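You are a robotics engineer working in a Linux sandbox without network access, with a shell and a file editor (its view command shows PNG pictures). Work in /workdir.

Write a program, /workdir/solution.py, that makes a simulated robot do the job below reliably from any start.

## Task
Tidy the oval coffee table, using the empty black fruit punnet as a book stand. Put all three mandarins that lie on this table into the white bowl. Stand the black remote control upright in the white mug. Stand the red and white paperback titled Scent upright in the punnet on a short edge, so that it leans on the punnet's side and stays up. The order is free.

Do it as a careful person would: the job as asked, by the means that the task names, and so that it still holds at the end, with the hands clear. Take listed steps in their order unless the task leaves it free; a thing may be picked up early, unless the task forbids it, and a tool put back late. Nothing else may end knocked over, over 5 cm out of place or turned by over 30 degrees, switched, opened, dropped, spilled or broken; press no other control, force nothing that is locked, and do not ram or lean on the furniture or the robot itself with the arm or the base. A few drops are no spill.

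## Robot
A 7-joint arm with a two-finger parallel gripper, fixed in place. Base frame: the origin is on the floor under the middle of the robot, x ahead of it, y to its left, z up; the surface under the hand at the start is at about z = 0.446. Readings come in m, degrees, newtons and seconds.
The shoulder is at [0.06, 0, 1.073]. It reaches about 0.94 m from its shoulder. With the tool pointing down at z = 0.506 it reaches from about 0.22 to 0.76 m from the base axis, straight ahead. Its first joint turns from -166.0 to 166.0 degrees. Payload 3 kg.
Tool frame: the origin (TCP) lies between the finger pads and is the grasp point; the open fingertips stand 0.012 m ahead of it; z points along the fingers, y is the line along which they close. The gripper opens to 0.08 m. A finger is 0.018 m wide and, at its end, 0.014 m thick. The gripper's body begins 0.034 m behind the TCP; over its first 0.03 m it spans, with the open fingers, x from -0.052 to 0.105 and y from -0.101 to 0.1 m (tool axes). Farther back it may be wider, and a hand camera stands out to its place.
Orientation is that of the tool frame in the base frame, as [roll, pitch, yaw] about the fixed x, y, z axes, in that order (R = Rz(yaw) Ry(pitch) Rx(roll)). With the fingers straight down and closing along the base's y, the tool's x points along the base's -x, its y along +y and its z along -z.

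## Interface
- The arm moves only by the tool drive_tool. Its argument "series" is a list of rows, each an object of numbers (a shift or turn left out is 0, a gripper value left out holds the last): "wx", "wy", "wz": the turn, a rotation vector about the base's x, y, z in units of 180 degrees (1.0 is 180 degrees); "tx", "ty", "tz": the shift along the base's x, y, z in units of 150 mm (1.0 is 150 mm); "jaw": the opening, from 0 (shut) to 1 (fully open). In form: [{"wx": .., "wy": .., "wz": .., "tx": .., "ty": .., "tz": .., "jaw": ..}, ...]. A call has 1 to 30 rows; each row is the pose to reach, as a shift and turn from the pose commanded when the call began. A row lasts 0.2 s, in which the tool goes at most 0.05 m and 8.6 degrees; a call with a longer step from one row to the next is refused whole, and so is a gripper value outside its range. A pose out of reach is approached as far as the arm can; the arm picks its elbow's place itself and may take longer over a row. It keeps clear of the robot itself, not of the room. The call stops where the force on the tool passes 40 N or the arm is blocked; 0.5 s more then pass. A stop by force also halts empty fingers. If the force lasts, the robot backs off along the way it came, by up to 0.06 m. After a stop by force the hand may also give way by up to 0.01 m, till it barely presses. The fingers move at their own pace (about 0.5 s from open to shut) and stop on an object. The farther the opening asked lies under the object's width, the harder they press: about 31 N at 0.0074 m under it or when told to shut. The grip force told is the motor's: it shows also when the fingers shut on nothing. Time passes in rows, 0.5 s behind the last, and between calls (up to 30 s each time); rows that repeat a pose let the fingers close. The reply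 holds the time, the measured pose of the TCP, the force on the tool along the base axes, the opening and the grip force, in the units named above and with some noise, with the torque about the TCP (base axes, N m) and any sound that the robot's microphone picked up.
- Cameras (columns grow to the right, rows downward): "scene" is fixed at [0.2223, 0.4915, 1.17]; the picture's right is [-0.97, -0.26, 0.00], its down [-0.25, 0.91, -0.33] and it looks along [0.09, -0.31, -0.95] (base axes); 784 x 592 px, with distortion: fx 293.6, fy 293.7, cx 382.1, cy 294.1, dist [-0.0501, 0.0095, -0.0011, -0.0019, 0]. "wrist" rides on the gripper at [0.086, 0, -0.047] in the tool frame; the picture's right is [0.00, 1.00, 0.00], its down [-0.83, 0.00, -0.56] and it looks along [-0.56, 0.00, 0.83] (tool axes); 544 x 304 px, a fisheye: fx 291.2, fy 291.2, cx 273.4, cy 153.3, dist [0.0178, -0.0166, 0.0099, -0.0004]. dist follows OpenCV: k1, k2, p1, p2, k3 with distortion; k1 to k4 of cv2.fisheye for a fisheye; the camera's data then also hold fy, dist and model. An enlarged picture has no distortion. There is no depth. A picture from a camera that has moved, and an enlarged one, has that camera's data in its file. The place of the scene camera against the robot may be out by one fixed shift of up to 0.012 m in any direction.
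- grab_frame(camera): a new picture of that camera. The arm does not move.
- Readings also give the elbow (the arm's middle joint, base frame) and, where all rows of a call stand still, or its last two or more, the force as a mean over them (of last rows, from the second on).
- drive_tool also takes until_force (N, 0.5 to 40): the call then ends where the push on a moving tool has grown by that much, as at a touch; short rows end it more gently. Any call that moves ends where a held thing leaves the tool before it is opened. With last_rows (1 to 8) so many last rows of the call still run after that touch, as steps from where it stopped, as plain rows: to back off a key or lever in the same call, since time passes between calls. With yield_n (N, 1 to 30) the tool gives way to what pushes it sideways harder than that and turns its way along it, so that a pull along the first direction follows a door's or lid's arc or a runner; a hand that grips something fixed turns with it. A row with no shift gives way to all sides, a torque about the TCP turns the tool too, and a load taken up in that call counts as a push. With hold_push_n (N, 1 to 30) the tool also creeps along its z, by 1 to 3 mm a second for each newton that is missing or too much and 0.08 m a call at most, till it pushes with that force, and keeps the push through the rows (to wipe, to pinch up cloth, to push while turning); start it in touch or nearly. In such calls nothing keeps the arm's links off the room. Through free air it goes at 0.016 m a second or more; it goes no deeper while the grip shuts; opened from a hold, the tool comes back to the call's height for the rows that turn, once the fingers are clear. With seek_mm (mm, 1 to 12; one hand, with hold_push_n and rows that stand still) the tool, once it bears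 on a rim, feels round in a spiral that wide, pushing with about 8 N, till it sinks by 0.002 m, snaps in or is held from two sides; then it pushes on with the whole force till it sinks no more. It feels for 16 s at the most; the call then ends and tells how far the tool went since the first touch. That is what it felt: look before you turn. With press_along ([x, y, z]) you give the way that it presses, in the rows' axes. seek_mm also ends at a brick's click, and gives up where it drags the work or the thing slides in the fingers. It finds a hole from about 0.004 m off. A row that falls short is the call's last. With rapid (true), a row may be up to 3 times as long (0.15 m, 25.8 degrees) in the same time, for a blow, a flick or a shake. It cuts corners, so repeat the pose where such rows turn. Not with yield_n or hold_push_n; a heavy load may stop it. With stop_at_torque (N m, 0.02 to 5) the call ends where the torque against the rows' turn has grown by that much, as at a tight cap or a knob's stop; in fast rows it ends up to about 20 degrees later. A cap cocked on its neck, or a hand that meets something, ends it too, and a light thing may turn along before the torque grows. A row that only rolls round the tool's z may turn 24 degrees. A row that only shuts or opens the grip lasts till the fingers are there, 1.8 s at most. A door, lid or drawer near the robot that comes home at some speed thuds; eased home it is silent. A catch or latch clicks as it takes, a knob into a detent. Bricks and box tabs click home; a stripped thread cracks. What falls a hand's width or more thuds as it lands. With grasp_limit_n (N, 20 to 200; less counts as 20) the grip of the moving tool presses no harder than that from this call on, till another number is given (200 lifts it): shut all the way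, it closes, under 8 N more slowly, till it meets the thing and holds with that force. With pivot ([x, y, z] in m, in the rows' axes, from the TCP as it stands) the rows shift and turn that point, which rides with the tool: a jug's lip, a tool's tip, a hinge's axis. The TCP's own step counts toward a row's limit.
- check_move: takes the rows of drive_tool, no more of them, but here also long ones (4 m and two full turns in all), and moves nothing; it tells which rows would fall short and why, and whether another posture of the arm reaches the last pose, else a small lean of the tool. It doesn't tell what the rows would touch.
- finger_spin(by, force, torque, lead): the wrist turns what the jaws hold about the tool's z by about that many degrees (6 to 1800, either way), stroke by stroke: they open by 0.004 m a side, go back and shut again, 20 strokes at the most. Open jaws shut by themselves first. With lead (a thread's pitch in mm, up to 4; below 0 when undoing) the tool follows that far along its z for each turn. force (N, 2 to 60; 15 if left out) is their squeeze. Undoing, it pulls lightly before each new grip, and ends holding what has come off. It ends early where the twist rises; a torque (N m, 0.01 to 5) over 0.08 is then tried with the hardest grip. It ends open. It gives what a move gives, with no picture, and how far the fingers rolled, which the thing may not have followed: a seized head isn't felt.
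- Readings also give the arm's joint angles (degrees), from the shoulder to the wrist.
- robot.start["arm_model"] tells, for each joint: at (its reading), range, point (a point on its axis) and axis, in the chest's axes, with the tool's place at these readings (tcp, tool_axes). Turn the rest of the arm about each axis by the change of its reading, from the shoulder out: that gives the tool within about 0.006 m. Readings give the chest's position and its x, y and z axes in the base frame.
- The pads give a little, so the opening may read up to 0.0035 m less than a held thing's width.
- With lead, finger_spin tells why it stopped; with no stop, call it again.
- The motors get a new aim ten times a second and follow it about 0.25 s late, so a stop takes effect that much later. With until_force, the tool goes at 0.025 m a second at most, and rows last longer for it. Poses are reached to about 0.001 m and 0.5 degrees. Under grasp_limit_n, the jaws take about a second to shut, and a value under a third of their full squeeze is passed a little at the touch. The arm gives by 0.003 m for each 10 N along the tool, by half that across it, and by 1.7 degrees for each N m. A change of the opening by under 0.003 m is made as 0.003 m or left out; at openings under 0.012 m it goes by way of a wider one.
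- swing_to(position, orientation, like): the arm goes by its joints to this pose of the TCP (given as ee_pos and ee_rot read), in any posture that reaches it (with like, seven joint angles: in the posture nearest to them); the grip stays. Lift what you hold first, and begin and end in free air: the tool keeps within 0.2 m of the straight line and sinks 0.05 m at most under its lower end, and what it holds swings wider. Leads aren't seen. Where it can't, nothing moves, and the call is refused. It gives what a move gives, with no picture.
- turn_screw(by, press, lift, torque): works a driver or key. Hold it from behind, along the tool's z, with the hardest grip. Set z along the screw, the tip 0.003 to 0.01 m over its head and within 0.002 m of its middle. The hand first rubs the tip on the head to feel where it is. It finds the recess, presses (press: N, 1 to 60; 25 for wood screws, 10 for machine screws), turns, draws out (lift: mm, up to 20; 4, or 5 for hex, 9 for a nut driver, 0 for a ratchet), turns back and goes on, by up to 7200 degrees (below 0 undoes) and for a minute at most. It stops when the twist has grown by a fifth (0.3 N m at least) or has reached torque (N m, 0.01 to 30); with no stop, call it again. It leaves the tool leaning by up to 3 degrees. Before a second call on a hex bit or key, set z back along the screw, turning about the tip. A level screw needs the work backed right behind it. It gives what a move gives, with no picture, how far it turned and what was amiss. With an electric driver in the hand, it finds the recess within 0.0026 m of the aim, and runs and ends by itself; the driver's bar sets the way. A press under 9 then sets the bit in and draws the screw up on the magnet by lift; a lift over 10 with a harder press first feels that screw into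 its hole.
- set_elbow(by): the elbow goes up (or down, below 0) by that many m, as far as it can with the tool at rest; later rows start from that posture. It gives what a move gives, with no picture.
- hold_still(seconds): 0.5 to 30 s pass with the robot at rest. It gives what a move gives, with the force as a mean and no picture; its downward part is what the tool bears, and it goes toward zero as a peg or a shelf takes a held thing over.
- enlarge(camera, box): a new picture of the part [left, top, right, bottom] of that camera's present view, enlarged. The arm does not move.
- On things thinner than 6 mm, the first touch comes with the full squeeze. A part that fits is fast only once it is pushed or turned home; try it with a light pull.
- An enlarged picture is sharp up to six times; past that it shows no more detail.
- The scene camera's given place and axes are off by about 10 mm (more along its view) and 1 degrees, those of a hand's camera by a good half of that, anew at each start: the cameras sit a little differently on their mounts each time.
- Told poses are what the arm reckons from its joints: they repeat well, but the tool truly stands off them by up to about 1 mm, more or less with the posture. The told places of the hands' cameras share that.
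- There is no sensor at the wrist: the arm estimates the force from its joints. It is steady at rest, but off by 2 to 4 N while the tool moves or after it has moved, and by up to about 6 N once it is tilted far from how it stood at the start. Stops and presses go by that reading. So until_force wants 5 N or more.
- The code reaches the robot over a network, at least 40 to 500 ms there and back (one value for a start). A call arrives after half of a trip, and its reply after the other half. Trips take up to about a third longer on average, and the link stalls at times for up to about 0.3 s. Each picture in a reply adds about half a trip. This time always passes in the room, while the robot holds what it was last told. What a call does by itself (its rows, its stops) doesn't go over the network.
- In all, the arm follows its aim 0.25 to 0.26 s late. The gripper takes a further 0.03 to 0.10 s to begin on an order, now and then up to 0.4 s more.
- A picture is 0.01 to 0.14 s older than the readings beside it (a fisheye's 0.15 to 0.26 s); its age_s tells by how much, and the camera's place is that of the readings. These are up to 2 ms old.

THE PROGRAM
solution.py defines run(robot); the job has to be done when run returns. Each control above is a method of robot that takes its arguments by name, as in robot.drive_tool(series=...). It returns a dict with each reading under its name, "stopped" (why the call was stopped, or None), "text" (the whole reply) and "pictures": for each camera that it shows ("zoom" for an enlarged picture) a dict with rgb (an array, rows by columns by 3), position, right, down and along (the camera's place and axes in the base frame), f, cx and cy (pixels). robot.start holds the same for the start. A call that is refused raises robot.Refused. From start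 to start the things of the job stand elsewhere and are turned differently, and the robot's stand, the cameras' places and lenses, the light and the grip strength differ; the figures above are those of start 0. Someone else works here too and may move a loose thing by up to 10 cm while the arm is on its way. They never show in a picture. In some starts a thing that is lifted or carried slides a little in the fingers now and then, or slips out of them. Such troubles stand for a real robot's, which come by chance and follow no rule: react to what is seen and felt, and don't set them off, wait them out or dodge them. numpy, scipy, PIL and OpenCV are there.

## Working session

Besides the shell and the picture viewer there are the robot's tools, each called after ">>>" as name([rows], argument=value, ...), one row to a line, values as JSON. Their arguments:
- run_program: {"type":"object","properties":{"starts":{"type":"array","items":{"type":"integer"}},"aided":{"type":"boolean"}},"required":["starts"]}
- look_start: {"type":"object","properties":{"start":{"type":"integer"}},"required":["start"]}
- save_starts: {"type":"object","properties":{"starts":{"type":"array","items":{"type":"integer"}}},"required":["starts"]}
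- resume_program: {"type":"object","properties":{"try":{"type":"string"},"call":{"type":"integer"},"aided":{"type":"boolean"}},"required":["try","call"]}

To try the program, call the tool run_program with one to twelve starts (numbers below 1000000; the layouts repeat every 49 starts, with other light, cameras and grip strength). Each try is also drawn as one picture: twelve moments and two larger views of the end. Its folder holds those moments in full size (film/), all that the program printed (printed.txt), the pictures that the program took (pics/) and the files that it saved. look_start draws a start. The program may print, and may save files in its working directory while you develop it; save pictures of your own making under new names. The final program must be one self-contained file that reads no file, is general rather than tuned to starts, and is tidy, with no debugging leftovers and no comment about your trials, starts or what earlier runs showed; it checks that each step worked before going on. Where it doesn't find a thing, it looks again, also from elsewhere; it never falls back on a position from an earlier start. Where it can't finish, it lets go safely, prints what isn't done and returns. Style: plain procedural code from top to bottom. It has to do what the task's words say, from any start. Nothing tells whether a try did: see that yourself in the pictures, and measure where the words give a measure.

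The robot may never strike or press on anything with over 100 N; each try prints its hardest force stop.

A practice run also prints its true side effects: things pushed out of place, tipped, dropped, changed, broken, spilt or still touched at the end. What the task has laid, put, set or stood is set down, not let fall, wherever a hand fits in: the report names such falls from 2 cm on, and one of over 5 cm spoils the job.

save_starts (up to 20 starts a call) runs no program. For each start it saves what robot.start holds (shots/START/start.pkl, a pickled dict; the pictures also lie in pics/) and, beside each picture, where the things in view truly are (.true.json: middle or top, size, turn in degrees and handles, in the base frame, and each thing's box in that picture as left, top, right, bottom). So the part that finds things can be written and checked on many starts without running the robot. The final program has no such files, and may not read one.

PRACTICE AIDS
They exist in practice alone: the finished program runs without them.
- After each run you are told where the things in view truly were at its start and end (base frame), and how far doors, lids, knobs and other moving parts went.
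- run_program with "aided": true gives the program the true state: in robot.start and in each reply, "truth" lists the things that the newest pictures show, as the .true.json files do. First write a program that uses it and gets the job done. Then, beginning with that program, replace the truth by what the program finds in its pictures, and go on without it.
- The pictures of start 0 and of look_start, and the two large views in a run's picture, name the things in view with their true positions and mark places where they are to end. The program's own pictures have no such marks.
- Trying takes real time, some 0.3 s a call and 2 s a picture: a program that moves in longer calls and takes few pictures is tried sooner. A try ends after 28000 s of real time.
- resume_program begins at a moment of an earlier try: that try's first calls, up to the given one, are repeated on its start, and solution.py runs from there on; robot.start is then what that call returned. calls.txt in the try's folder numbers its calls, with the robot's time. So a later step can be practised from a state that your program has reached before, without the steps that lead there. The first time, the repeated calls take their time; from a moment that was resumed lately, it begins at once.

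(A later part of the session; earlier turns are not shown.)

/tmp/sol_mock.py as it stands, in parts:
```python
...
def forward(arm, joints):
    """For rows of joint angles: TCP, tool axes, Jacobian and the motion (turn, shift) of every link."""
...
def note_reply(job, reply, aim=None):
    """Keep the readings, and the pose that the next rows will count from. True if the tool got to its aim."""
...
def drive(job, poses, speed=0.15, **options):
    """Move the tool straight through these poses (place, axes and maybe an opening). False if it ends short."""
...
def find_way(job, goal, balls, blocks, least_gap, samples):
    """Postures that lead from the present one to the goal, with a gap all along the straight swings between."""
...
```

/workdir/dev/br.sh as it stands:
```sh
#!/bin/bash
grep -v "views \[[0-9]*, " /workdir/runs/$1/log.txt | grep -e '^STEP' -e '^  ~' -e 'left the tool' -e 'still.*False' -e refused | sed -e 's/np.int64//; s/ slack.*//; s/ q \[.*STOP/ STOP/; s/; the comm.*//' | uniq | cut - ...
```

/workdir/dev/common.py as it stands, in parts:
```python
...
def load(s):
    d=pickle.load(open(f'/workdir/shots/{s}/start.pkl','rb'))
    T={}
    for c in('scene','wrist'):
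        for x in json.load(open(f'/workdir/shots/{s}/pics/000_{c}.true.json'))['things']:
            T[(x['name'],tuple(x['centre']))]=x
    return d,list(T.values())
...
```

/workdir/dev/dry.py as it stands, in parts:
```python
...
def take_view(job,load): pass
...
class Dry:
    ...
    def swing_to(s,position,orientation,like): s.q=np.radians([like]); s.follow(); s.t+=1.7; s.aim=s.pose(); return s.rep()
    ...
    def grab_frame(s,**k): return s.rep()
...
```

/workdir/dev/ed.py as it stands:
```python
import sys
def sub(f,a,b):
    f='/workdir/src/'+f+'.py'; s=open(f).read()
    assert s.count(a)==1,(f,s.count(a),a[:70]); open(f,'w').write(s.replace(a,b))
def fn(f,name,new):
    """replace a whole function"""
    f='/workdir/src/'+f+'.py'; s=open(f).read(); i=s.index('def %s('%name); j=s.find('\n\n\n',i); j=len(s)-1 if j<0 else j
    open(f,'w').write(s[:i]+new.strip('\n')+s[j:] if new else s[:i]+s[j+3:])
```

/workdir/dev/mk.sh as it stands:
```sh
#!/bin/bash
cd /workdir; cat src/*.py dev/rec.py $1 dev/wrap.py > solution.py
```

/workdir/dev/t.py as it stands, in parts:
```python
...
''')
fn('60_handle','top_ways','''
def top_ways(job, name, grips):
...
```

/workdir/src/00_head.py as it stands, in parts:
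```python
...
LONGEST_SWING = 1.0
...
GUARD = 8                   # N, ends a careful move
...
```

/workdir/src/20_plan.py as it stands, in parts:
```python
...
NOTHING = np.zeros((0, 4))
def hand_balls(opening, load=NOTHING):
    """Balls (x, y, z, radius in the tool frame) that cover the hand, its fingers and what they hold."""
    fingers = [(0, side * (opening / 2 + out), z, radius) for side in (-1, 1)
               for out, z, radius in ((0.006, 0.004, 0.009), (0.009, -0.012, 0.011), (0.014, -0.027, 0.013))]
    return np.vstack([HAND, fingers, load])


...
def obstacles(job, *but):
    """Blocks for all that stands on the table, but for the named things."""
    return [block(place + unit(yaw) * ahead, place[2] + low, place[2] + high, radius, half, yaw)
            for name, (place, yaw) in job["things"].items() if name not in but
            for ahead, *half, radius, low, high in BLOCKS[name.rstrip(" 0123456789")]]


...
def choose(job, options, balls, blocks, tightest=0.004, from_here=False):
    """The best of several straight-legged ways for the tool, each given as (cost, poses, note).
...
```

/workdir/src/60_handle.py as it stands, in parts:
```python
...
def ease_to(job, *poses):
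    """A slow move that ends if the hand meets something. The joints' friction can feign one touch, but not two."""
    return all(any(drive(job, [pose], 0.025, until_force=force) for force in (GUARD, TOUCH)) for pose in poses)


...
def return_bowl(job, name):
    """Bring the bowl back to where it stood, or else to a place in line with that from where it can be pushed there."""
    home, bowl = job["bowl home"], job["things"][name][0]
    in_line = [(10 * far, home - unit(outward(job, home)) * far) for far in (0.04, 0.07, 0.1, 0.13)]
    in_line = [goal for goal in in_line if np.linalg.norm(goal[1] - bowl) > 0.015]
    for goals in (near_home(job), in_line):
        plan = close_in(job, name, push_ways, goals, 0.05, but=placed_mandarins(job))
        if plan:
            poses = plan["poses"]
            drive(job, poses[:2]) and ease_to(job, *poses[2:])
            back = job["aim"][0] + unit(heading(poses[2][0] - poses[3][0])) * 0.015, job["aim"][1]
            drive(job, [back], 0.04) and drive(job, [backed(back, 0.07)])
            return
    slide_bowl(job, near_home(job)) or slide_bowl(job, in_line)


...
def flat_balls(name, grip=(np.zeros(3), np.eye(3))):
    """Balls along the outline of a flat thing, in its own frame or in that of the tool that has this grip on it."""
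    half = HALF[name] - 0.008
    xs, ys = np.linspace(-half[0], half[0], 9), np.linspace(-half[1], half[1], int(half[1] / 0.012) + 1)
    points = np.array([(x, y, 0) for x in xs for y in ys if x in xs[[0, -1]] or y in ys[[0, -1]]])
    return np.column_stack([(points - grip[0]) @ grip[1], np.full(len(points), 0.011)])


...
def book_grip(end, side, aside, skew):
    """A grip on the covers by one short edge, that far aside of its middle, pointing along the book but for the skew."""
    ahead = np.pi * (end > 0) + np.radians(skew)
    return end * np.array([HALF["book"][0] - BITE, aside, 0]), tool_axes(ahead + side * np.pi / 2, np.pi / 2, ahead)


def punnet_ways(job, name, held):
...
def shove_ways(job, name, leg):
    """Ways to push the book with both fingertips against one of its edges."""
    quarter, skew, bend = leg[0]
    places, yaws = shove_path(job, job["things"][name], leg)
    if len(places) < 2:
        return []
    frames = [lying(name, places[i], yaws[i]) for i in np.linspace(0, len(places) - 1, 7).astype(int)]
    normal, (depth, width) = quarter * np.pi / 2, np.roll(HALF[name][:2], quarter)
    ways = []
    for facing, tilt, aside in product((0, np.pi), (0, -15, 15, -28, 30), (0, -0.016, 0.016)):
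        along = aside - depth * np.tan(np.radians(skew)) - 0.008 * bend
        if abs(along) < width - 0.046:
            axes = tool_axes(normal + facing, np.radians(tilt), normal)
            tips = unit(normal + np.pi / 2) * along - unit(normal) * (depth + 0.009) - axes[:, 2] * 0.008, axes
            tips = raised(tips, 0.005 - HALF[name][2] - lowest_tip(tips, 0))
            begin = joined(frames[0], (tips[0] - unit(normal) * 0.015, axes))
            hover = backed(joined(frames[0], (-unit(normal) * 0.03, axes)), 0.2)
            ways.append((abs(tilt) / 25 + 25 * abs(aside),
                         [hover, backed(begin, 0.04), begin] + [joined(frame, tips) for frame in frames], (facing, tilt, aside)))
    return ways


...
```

```bash
cd /workdir && cat > /tmp/x.py <<'E'
def before_loop(job):
    held=(1,-1,0.046,84); load=flat_balls("book", book_grip(*held)); job['things'].pop('book',None)
    plan=choose(job,punnet_ways(job,'punnet',held),hand_balls(0.023,load),obstacles(job,'punnet','box'))
    way=find_way(job,plan['joints'][0],hand_balls(0.016,load),obstacles(job),0.035,90)
    print(' way',np.degrees(way).round())
    for a,b in zip(way,way[1:]):
        done=0
        for share in (1,0.5,0.25,0.12,0.06,0.5,0.25,0.12,1,0.5,1):
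            if share<=done: continue
            q=a+(b-a)*share; p,R=forward(job['arm'],q[None])[:2]
            try: note_reply(job,job['robot'].swing_to(position=p[0].tolist(),like=np.degrees(q).tolist(),orientation=Rotation.from_matrix(R[0]).as_euler("xyz", True).tolist())); done=share; print(' ok',share)
            except job['robot'].Refused as e: print(' no',share,e)
    raise SystemExit
E
python dev/mkres.py 034_start47 94 /tmp/x.py
```

```text
(no output)
```

>>> resume_program(try="034_start47", call=94)

```text
start 47: the program ran to its end; ended at 220 s after 9 calls; force stops 0; side effects: stack book is still touched; picture: runs/035_start47/film.png
truly, at the start (base frame, m): mandarin middle [0.575, 0.039, 0.467], turned -40.0 degrees; rice bowl middle [0.848, 0.063, 0.475], turned -93.0 degrees; mandarin middle [0.785, -0.124, 0.467], turned 145.0 degrees; television remote middle [0.69, 0.047, 0.455], turned 0.0 degrees; mug middle [0.701, 0.209, 0.493], turned -170.0 degrees; paperback middle [0.464, -0.153, 0.455], turned -24.0 degrees; fruit punnet middle [0.589, 0.419, 0.533], turned -158.0 degrees; mandarin middle [0.538, 0.193, 0.467], turned -110.0 degrees; bottle cap middle [0.803, -0.25, 0.755], turned -23.0 degrees; remote volume down button middle [0.679, 0.051, 0.466], slid to -0.0 (shut 0.0, open 0.002); remote volume up button middle [0.68, 0.075, 0.466], slid to -0.0 (shut 0.0, open 0.002); remote channel down button middle [0.701, 0.051, 0.466], slid to -0.0 (shut 0.0, open 0.002); remote power button middle [0.68, 0.111, 0.466], slid to -0.0 (shut 0.0, open 0.002); remote channel up button middle [0.702, 0.075, 0.466], slid to -0.0 (shut 0.0, open 0.002); remote mute button middle [0.702, 0.111, 0.466], slid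 to -0.0 (shut 0.0, open 0.002); tied tulip bunch middle [0.678, -0.408, 0.664], turned -173.0 degrees
truly, at the end (base frame, m): mandarin middle [0.575, 0.039, 0.467], turned -40.0 degrees; rice bowl middle [0.848, 0.063, 0.475], turned -93.0 degrees; mandarin middle [0.734, -0.114, 0.467], turned 139.0 degrees; television remote middle [0.69, 0.047, 0.455], turned 0.0 degrees; mug middle [0.701, 0.209, 0.493], turned -170.0 degrees; paperback middle [0.603, 0.392, 0.699], turned -166.0 degrees; fruit punnet middle [0.589, 0.419, 0.533], turned -158.0 degrees; mandarin middle [0.538, 0.193, 0.467], turned -110.0 degrees; cake box middle [0.558, 0.396, 0.468], turned -154.0 degrees
truly, parts that move: remote volume down button slides from 0 (shut) to 2 (open) mm: -0 at the start, -0 to -0 on the way, -0 at the end; remote volume up button slides from 0 (shut) to 2 (open) mm: -0 at the start, -0 to -0 on the way, -0 at the end; remote channel down button slides from 0 (shut) to 2 (open) mm: -0 at the start, -0 to -0 on the way, -0 at the end; remote power button slides from 0 (shut) to 2 (open) mm: -0 at the start, -0 to -0 on the way, -0 at the end; remote channel up button slides from 0 (shut) to 2 (open) mm: -0 at the start, -0 to -0 on the way, -0 at the end; remote mute button slides from 0 (shut) to 2 (open) mm: -0 at the start, -0 to -0 on the way, -0 at the end
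 cpu 0
```

```bash
cd /workdir && cut -c1-200 runs/035_start47/log.txt
```

```text
 way [[ -19.   50.   14.  126.  110.  -12.  -90.]
 [  33.   35.  -28.  140.  -15.   25.  -68.]
 [  88.   58.  -40.  122. -144.   57.   22.]]
   #4 REFUSED swing_to {'position': [0.473, -0.04, 0.723], 'like': [32.66, 35.063, -28.449, 139.665, -14.976, 25.103, -67.907], 'orientation': [167.184, -24.104, -88.308]}
 no 1 it found no way there; nothing moved
   #5 REFUSED swing_to {'position': [0.508, -0.068, 0.667], 'like': [6.88, 42.732, -7.024, 132.982, 47.762, 6.652, -79.103], 'orientation': [179.867, 0.058, -146.736]}
 no 0.5 it found no way there; nothing moved
   #6 swing 211.9 0  [0.4795, -0.1009, 0.6466] F [-0.8, 0.4, -4.0] o 0.016 q [-7, 47, 4, 130, 79, -3, -85]  
 ok 0.25
   #7 swing 213.6 0  [0.508, -0.0679, 0.6672] F [0.7, -2.2, -3.3] o 0.016 q [8, 43, -8, 133, 48, 7, -79]  
 ok 0.5
   #8 swing 216.0 0  [0.4726, -0.04, 0.7223] F [0.6, 1.3, -3.4] o 0.016 q [32, 35, -28, 140, -16, 25, -67]  
 ok 1
   #9 swing 219.9 0  [0.5576, 0.3732, 0.7755] F [0.6, -2.7, -3.0] o 0.016 q [86, 56, -38, 122, -144, 58, 20]  
 ok 1
```

```bash
cd /workdir/dev && python - <<'E'
from ed import *
fn('30_move','travel','''
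def swing(job, joints, splits=3):
    """Swing straight to this posture, in halves if the robot refuses the whole. False if it doesn't get there."""
    (place,), (axes,) = forward(job["arm"], joints[None])[:2]
    try:
        reply = job["robot"].swing_to(position=place.tolist(), like=np.degrees(joints).tolist(),
                                      orientation=Rotation.from_matrix(axes).as_euler("xyz", True).tolist())
    except job["robot"].Refused:
        return splits > 0 and all(swing(job, part, splits - 1) for part in ((job["joints"] + joints) / 2, joints))
    return note_reply(job, reply, (place, axes))


def travel(job, goal, blocks, load=NOTHING):
    """Swing the arm through free air to this posture. False if there is no way or it was stopped."""
    balls = hand_balls(job["opening"], load)
    for _ in range(3):
        for least_gap, samples in ((0.035, 90), (0.022, 200)):
            way = find_way(job, goal, balls, blocks, least_gap, samples)
            if way is not None:
                break
        else:
            return False
        stops = [joints for a, b in zip(way, way[1:])
                 for joints in np.linspace(a, b, int(np.abs(b - a).max() / LONGEST_SWING) + 2)[1:]]
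        for joints in stops:
            if not swing(job, joints):
                return False
            if np.abs(job["joints"] - joints).max() > 0.3:
                break
        else:
            return True
    return False
''')
E
cat > /tmp/x.py <<'E'
def before_loop(job):
    a=job['aim']; d=np.array([0.4977-0.565,0.0998-0.1598,0]); d/=np.linalg.norm(d)
    drive(job,[(a[0]+d*0.07,a[1])],0.025,until_force=16)
    for far in np.arange(0.074,0.11,0.003):
        if not drive(job,[(a[0]+d*far,a[1])],0.025): break
    take_view(job); job['robot'].grab_frame(camera='scene')
    raise SystemExit
E
cd ..; python dev/mkres.py 034_start14 223 /tmp/x.py
```

```text
(no output)
```

>>> resume_program(try="034_start14", call=223)

```text
start 14: the program ran to its end; ended at 407 s after 20 calls; force stops 1, the hardest at 40 N; side effects: stack book is still touched; picture: runs/036_start14/film.png
truly, at the start (base frame, m): mandarin middle [0.6, 0.427, 0.464], turned 78.0 degrees; rice bowl middle [0.675, 0.298, 0.472], turned 63.0 degrees; mandarin middle [0.635, 0.095, 0.464], turned 96.0 degrees; television remote middle [0.319, 0.402, 0.453], turned 126.0 degrees; mug middle [0.466, 0.514, 0.49], turned -117.0 degrees; paperback middle [0.444, 0.004, 0.452], turned 32.0 degrees; fruit punnet middle [0.149, 0.54, 0.53], turned -119.0 degrees; mandarin middle [0.35, 0.174, 0.464], turned -76.0 degrees; bottle cap middle [0.734, 0.151, 0.753], turned 16.0 degrees; tied tulip bunch middle [0.735, -0.05, 0.661], turned -134.0 degrees; wine bottle middle [0.734, 0.151, 0.601], turned 16.0 degrees; flower vase middle [0.713, -0.061, 0.542], turned -134.0 degrees
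truly, at the end (base frame, m): mandarin middle [0.671, 0.317, 0.47], turned 125.0 degrees; rice bowl middle [0.675, 0.299, 0.472], turned 63.0 degrees; mandarin middle [0.687, 0.277, 0.479], turned -15.0 degrees; television remote middle [0.474, 0.528, 0.532], turned -60.0 degrees; mug middle [0.466, 0.514, 0.49], turned -117.0 degrees; paperback middle [0.401, 0.029, 0.452], turned 33.0 degrees; fruit punnet middle [0.149, 0.54, 0.53], turned -119.0 degrees; mandarin middle [0.648, 0.287, 0.491], turned -6.0 degrees; wine bottle middle [0.734, 0.151, 0.601], turned 16.0 degrees; flower vase middle [0.713, -0.061, 0.542], turned -134.0 degrees; tied tulip bunch middle [0.735, -0.05, 0.661], turned -134.0 degrees; bottle cap middle [0.734, 0.151, 0.753], turned 16.0 degrees
truly, parts that move: remote volume down button slides from 0 (shut) to 2 (open) mm: -0 at the start, -0 to -0 on the way, -0 at the end; remote volume up button slides from 0 (shut) to 2 (open) mm: -0 at the start, -0 to -0 on the way, -0 at the end; remote channel down button slides from 0 (shut) to 2 (open) mm: -0 at the start, -0 to -0 on the way, -0 at the end; remote channel up button slides from 0 (shut) to 2 (open) mm: -0 at the start, -0 to -0 on the way, -0 at the end; remote power button slides from 0 (shut) to 2 (open) mm: -0 at the start, -0 to -0 on the way, -0 at the end; remote mute button slides from 0 (shut) to 2 (open) mm: -0 at the start, -0 to -0 on the way, -0 at the end
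 cpu 0
```

```bash
cd /workdir && cut -c1-300 runs/036_start14/log.txt
```

```text
   #4 drive 393.2 14 16 [0.5416, 0.1372, 0.4642] F [-0.7, -0.8, 1.0] o 0.0697 q [32, 82, -8, 88, 123, 9, 58]  STOP stopped in row 9: the force on the tool passed its limit at 40 N (the readings are from after the st
   #5 drive 395.6 9  [0.5095, 0.1112, 0.4642] F [1.8, 1.7, 5.8] o 0.0697 q [35, 80, -12, 95, 133, 15, 49]  
   #6 drive 396.4 1  [0.5073, 0.109, 0.4642] F [0.1, 1.2, 4.1] o 0.0697 q [35, 80, -12, 96, 134, 16, 48]  
   #7 drive 397.2 1  [0.5053, 0.1074, 0.4643] F [0.6, 0.8, 2.6] o 0.0697 q [35, 80, -12, 96, 134, 16, 48]  
   #8 drive 398.0 1  [0.5029, 0.1057, 0.4641] F [0.7, 1.0, 1.1] o 0.0697 q [35, 80, -12, 96, 135, 16, 48]  
   #9 drive 398.8 1  [0.501, 0.1036, 0.4644] F [1.2, 1.2, 1.6] o 0.0697 q [35, 80, -13, 97, 135, 17, 47]  
   #10 drive 399.6 1  [0.4988, 0.1013, 0.4644] F [1.7, 1.8, 1.2] o 0.0697 q [35, 80, -13, 97, 136, 17, 47]  
   #11 drive 400.4 1  [0.4962, 0.0988, 0.4644] F [1.3, 1.2, 0.4] o 0.0697 q [35, 80, -13, 98, 136, 18, 46]  
   #12 drive 401.3 1  [0.494, 0.097, 0.4644] F [0.7, 0.4, 0.8] o 0.0697 q [35, 80, -13, 98, 136, 18, 46]  
   #13 drive 402.1 1  [0.4928, 0.0952, 0.464] F [1.5, 1.4, 6.1] o 0.0697 q [36, 80, -14, 99, 137, 18, 45]  
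   #14 drive 402.9 1  [0.4902, 0.0933, 0.464] F [0.5, 0.0, -0.5] o 0.0697 q [36, 80, -14, 99, 137, 19, 45]  
   #15 drive 403.7 1  [0.4877, 0.0911, 0.4644] F [0.8, 0.8, -0.3] o 0.0697 q [36, 79, -14, 100, 138, 19, 44]  
   #16 drive 404.5 1  [0.4854, 0.0892, 0.4643] F [0.4, 1.0, -0.1] o 0.0697 q [36, 79, -14, 100, 138, 20, 44]  
   #17 drive 405.3 1  [0.4836, 0.0878, 0.4641] F [0.5, 2.1, 0.9] o 0.0697 q [36, 79, -14, 101, 139, 20, 44]  
```

```bash
cd /workdir/dev && python - <<'E'
from ed import *
sub('60_handle','ways.append((abs(tilt) / 25 + 25 * abs(aside),','ways.append((abs(tilt) / 25 + 1.5 * (tilt < 0) + 25 * abs(aside),')
sub('60_handle','''            poses = plan["poses"]
            drive(job, poses[:2]) and ease_to(job, poses[2]) and drive(job, poses[3:], 0.025, until_force=2 * GUARD)''','''            poses, speed = plan["poses"], 0.008 if plan["note"][1] < 0 else 0.025     # fingers that lean over the book may jam on it
            drive(job, poses[:2]) and ease_to(job, poses[2]) and drive(job, poses[3:], speed, until_force=2 * GUARD)''')
E
cd ..; bash dev/br.sh 034_start47 | tail -22; for s in 9 33; do bash dev/br.sh 034_start$s | head -14; grep -h "STOP" runs/034_start$s/log.txt | sed 's/ q \[[^]]*\]//' | cut -c1-170 | head; done
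```

```text
STEP remote_to_mug remote cpu 4
  ~ bowl pull_ways None
  ~ bowl pull_ways ('(4, 20, 17, -1)', 'c4.20
STEP pull_bowl bowl cpu 5
  ~ bowl pull_ways ('(6, 20, 17, -1)', 'c2.81
STEP pull_bowl bowl cpu 8
  ~ mandarin 3 mandarin_ways ('(116, 0.0)', 'c0.99
  ~ bowl bowl_ways ('(225, (48))', 'c4.78
STEP mandarin_to_bowl mandarin 3 cpu 4
  ~ mandarin 1 mandarin_ways ('(483, 0.0)', 'c0.01
  ~ bowl bowl_ways ('(135, (515))', 'c6.28
STEP mandarin_to_bowl mandarin 1 cpu 3
  ~ mandarin 1 mandarin_ways ('(161, 0.0)', 'c0.00
  ~ bowl bowl_ways ('(180, (32))', 'c6.46
STEP mandarin_to_bowl mandarin 1 cpu 2
  ~ bowl push_ways ('(0, 20, 90)', 'c2.00
STEP return_bowl bowl cpu 1
  ~ book shove_ways ('(0, 0, 0)', 'c0.00
STEP book_to_punnet book cpu 9
  ~ book scoop_ways ('((1, -1, (0.046), 84), (0.4886921905584123))', 'c1.79
  ~ punnet punnet_ways ('(-1.5707963267948966, 0)', 'c-0.16
STEP book_to_punnet book cpu 4
  ~ bowl pull_ways None
  ~ bowl pull_ways ('(1, 0, 17, 1)', 'c2.68
STEP pull_bowl bowl cpu 2
  ~ mandarin 3 mandarin_ways ('(93, 0.0)', 'c0.65
  ~ bowl bowl_ways None
STEP mandarin_to_bowl mandarin 3 cpu 3
  ~ bowl pull_ways ('(1, 0, 17, 1)', 'c4.17
STEP pull_bowl bowl cpu 1
  ~ mandarin 3 mandarin_ways ('(93, 0.0)', 'c0.93
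  ~ bowl bowl_ways ('(240, (71))', 'c4.59
STEP mandarin_to_bowl mandarin 3 cpu 3
  ~ mandarin 2 mandarin_ways ('(115, 0.0)', 'c0.00
  ~ bowl bowl_ways ('(75, (140))', 'c5.95
STEP mandarin_to_bowl mandarin 2 cpu 3
   #39 drive 86.3 30 5.5 [0.6684, -0.043, 0.4691] F [1.0, 0.3, 2.0] o 0.0196  STOP stopped in row 20: the force on the tool changed by as much as was asked; the commanded
   #264 drive 448.8 15 5.5 [0.7567, 0.1023, 0.5909] F [-2.7, 0.0, 2.3] o 0.0436  STOP stopped in row 12: the force on the tool changed by as much as was asked; the comman
   #324 drive 552.1 20 5.5 [0.5879, 0.2834, 0.6738] F [-1.6, 0.3, 0.2] o 0.016  STOP stopped in row 8: the force on the tool changed by as much as was asked; the commande
  ~ mandarin 3 mandarin_ways ('(144, 0.0)', 'c3.14
  ~ bowl bowl_ways ('(255, (70))', 'c3.98
STEP mandarin_to_bowl mandarin 3 cpu 3
  ~ mandarin 1 mandarin_ways ('(483, 0.0)', 'c0.00
  ~ bowl bowl_ways ('(120, (462))', 'c5.76
STEP mandarin_to_bowl mandarin 1 cpu 4
  ~ mandarin 1 mandarin_ways ('(483, 0.0)', 'c0.00
   #115 drive 216.3 5  [0.2935, 0.4089, 0.5583] F [1.4, -0.9, -1.1] o 0.0253 STOP stopped in row 5: the held thing left the tool
STEP mandarin_to_bowl mandarin 1 cpu 1
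  ~ mandarin 1 mandarin_ways ('(92, 0.0)', 'c0.01
  ~ bowl bowl_ways ('(225, (0))', 'c6.54
STEP mandarin_to_bowl mandarin 1 cpu 2
  ~ remote remote_ways ('(1, 48)', 'c1.01
  ~ mug mug_ways ('255', 'c0.55
   #39 drive 89.8 30 5.5 [0.5144, 0.3664, 0.4663] F [1.1, 0.5, 0.2] o 0.0201  STOP stopped in row 21: the force on the tool changed by as much as was asked; the commanded
   #115 drive 216.3 5  [0.2935, 0.4089, 0.5583] F [1.4, -0.9, -1.1] o 0.0253  STOP stopped in row 5: the held thing left the tool; the commanded pose is now the measured 
   #188 drive 333.3 15 5.5 [0.6813, 0.3852, 0.5879] F [0.9, -0.9, 1.9] o 0.0437  STOP stopped in row 11: the force on the tool changed by as much as was asked; the comman
   #269 drive 499.0 20 5.5 [0.4346, 0.6407, 0.6744] F [2.2, -1.8, 1.3] o 0.016  STOP stopped in row 5: the force on the tool changed by as much as was asked; the commande
```

```bash
cd /workdir && cat > dev/moves.py <<'E'
import sys,glob,pickle,numpy as np
name=sys.argv[1]
for d in sorted(x for p in sys.argv[2:] for x in glob.glob('/workdir/runs/%s*/log.pkl'%p)):
    L=pickle.load(open(d,'rb')); last=None; out=[]
    for e in L:
        b=[x for x in e['truth'] if x['name']==name]
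        if not b: continue
        c=np.array(b[0]['centre'][:2]); y=b[0]['yaw']
        if last and (np.linalg.norm(c-last[0])>0.006 or abs((y-last[1]+180)%360-180)>4): out.append('%s>%s %s/%d'%(last[2][-6:],e['tag'][-6:],((c-last[0])*1000).round().astype(int).tolist(),(y-last[1]+180)%360-180))
        last=c,y,e['tag']
    if out: print(d.split('/')[-2],'; '.join(out))
E
python dev/moves.py 'rice bowl' 028 029 034 | sed 's/t:bowl/B/g; s/over/O/g'; python dev/moves.py mug 020 023 028 029 034;  python dev/moves.py 'fruit punnet' 020 023 028 029 034
```

```text
029_start10 B>e:bowl [0, 2]/-5
029_start12 B>O [-45, -14]/8; B>O [43, 10]/-5
029_start216 B>O [-95, -11]/-3; B>O [88, 12]/4
029_start22 B>O [-21, -14]/-2
029_start28 B>O [-93, 11]/3; B>O [93, -9]/1
029_start319 B>O [-100, 16]/6
029_start371 B>O [-90, 11]/3; B>O [91, -9]/1
029_start42 B>O [-106, -62]/3; B>O [-6, -1]/-6; B>O [89, 64]/2
029_start446 B>O [-44, -25]/2; B>O [40, 21]/-1
034_start29 B>O [-7, -13]/-2
034_start319 B>O [-64, -35]/6; B>O [59, 35]/0
034_start371 B>O [-95, 18]/-11; B>O [96, -6]/9
034_start4 B>O [-74, -68]/8; B>O [75, 63]/-4
034_start40 B>O [-85, -10]/4; B>O [80, 10]/2
034_start47 B>O [-82, -25]/-8; B>O [-6, -1]/-2; B>O [88, 18]/-8
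034_start6 B>O [-33, -1]/7
034_start9 B>O [-92, 0]/-4; arin 3>B [73, -60]/-2; B>O [-74, 51]/-2; e:bowl>O [-2, 0]/-5; B>O [92, 21]/13
023_start371 punnet>over [-6, 2]/2
```

```bash
cd /workdir && awk 'length>124 {n++} END {print n}' src/*.py; awk 'length>130 {print FILENAME":"FNR": "$0}' src/*.py | sed 's/src\///' ; echo; grep -nE '^\s+(drive|ease_to|slide_bowl)\(.*\) (and|or) ' src/*.py | sed 's/src\///'; python -m pyflakes --version; python -m flake8 --version
```

```text
40
40_see.py:65:              for best, second in cv2.BFMatcher().knnMatch(marks[i][1], marks[j][1], k=2) if best.distance < 0.75 * second.distance]
40_see.py:143:     oval = (unit(np.linspace(0, 2 * np.pi, 5 * len(ROUND), endpoint=False)) * np.append(table["half"], 0)) @ turn(UP * table["yaw"]).T
50_find.py:236:         views += look_from(job, [(abs(more) / 8 - 10 * distance, viewpoint(job, target, distance, away, np.radians(lean + more), axes))
50_find.py:268:         views += look_from(job, [(abs(far - 0.56), viewpoint(job, foot + unit(bearing) * far, 0.7, bearing, 0.25, tool_axes(facing)))
50_find.py:284:     ways = [(np.linalg.norm(place - table["place"]), [(place + UP * height, tool_axes(outward(job, place))) for height in (0.14, 0.035, 0.012)], None)
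60_handle.py:248:         steps = [between(*plan["poses"][2:4], share) + (opening + (0.016 - opening) * share,) for share in np.linspace(0, 1, 9)[1:]]
60_handle.py:294:             shifts.append((5 * far + 30 * max(0.05 - room, 0) + 5 * np.linalg.norm(path[-1] - job["table"]["place"]), course, far))
60_handle.py:661:             goals = [(cost + then[0], then[1], leg) for cost, lie, leg in goals for then in shoves(job, name, lie, overhangs[1:2])[::2]]
60_handle.py:665:             poses, speed = plan["poses"], 0.008 if plan["note"][1] < 0 else 0.025     # fingers that lean over the book may jam on it
60_handle.py:706:             ways.append((cost + abs(held[3]) / 30, [backed(raised(pose, 0.06), 0.07), backed(pose, 0.055), backed(pose, 0.04), pose,
70_run.py:18:     flat = [(remote_to_mug, "remote")] * ("remote" in things) + [(book_to_punnet, name) for name in BOOKS & set(things) - {"upright book"}]

60_handle.py:47:    drive(job, [backed(job["aim"], 0.03)], 0.04) and drive(job, [backed(job["aim"], by - 0.03)])
60_handle.py:76:        ease_to(job, over) and feel_down(job, down, reach)
60_handle.py:90:        drive(job, plan["poses"][:grasp:-1], 0.08) and ease_to(job, raised(plan["poses"][grasp], 0.002))
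60_handle.py:175:    drive(job, plan["poses"][1:2], 0.04) and drive(job, plan["poses"][:1])
60_handle.py:249:        drive(job, steps, 0.03) and set_jaws(job, 0, 20)
60_handle.py:329:            drive(job, poses[:2]) and ease_to(job, *poses[2:])
60_handle.py:331:            drive(job, [back], 0.04) and drive(job, [backed(back, 0.07)])
60_handle.py:333:    slide_bowl(job, near_home(job)) or slide_bowl(job, in_line)
60_handle.py:666:            drive(job, poses[:2]) and ease_to(job, poses[2]) and drive(job, poses[3:], speed, until_force=2 * GUARD)
60_handle.py:668:            drive(job, [back, backed(back, 0.02)], 0.04) and drive(job, [backed(back, 0.07)])
60_handle.py:689:    drive(job, [poses[2] + (0.055,), poses[1]], 0.04) and drive(job, poses[:1])
python3.13: No module named pyflakes
python3.13: No module named flake8
```

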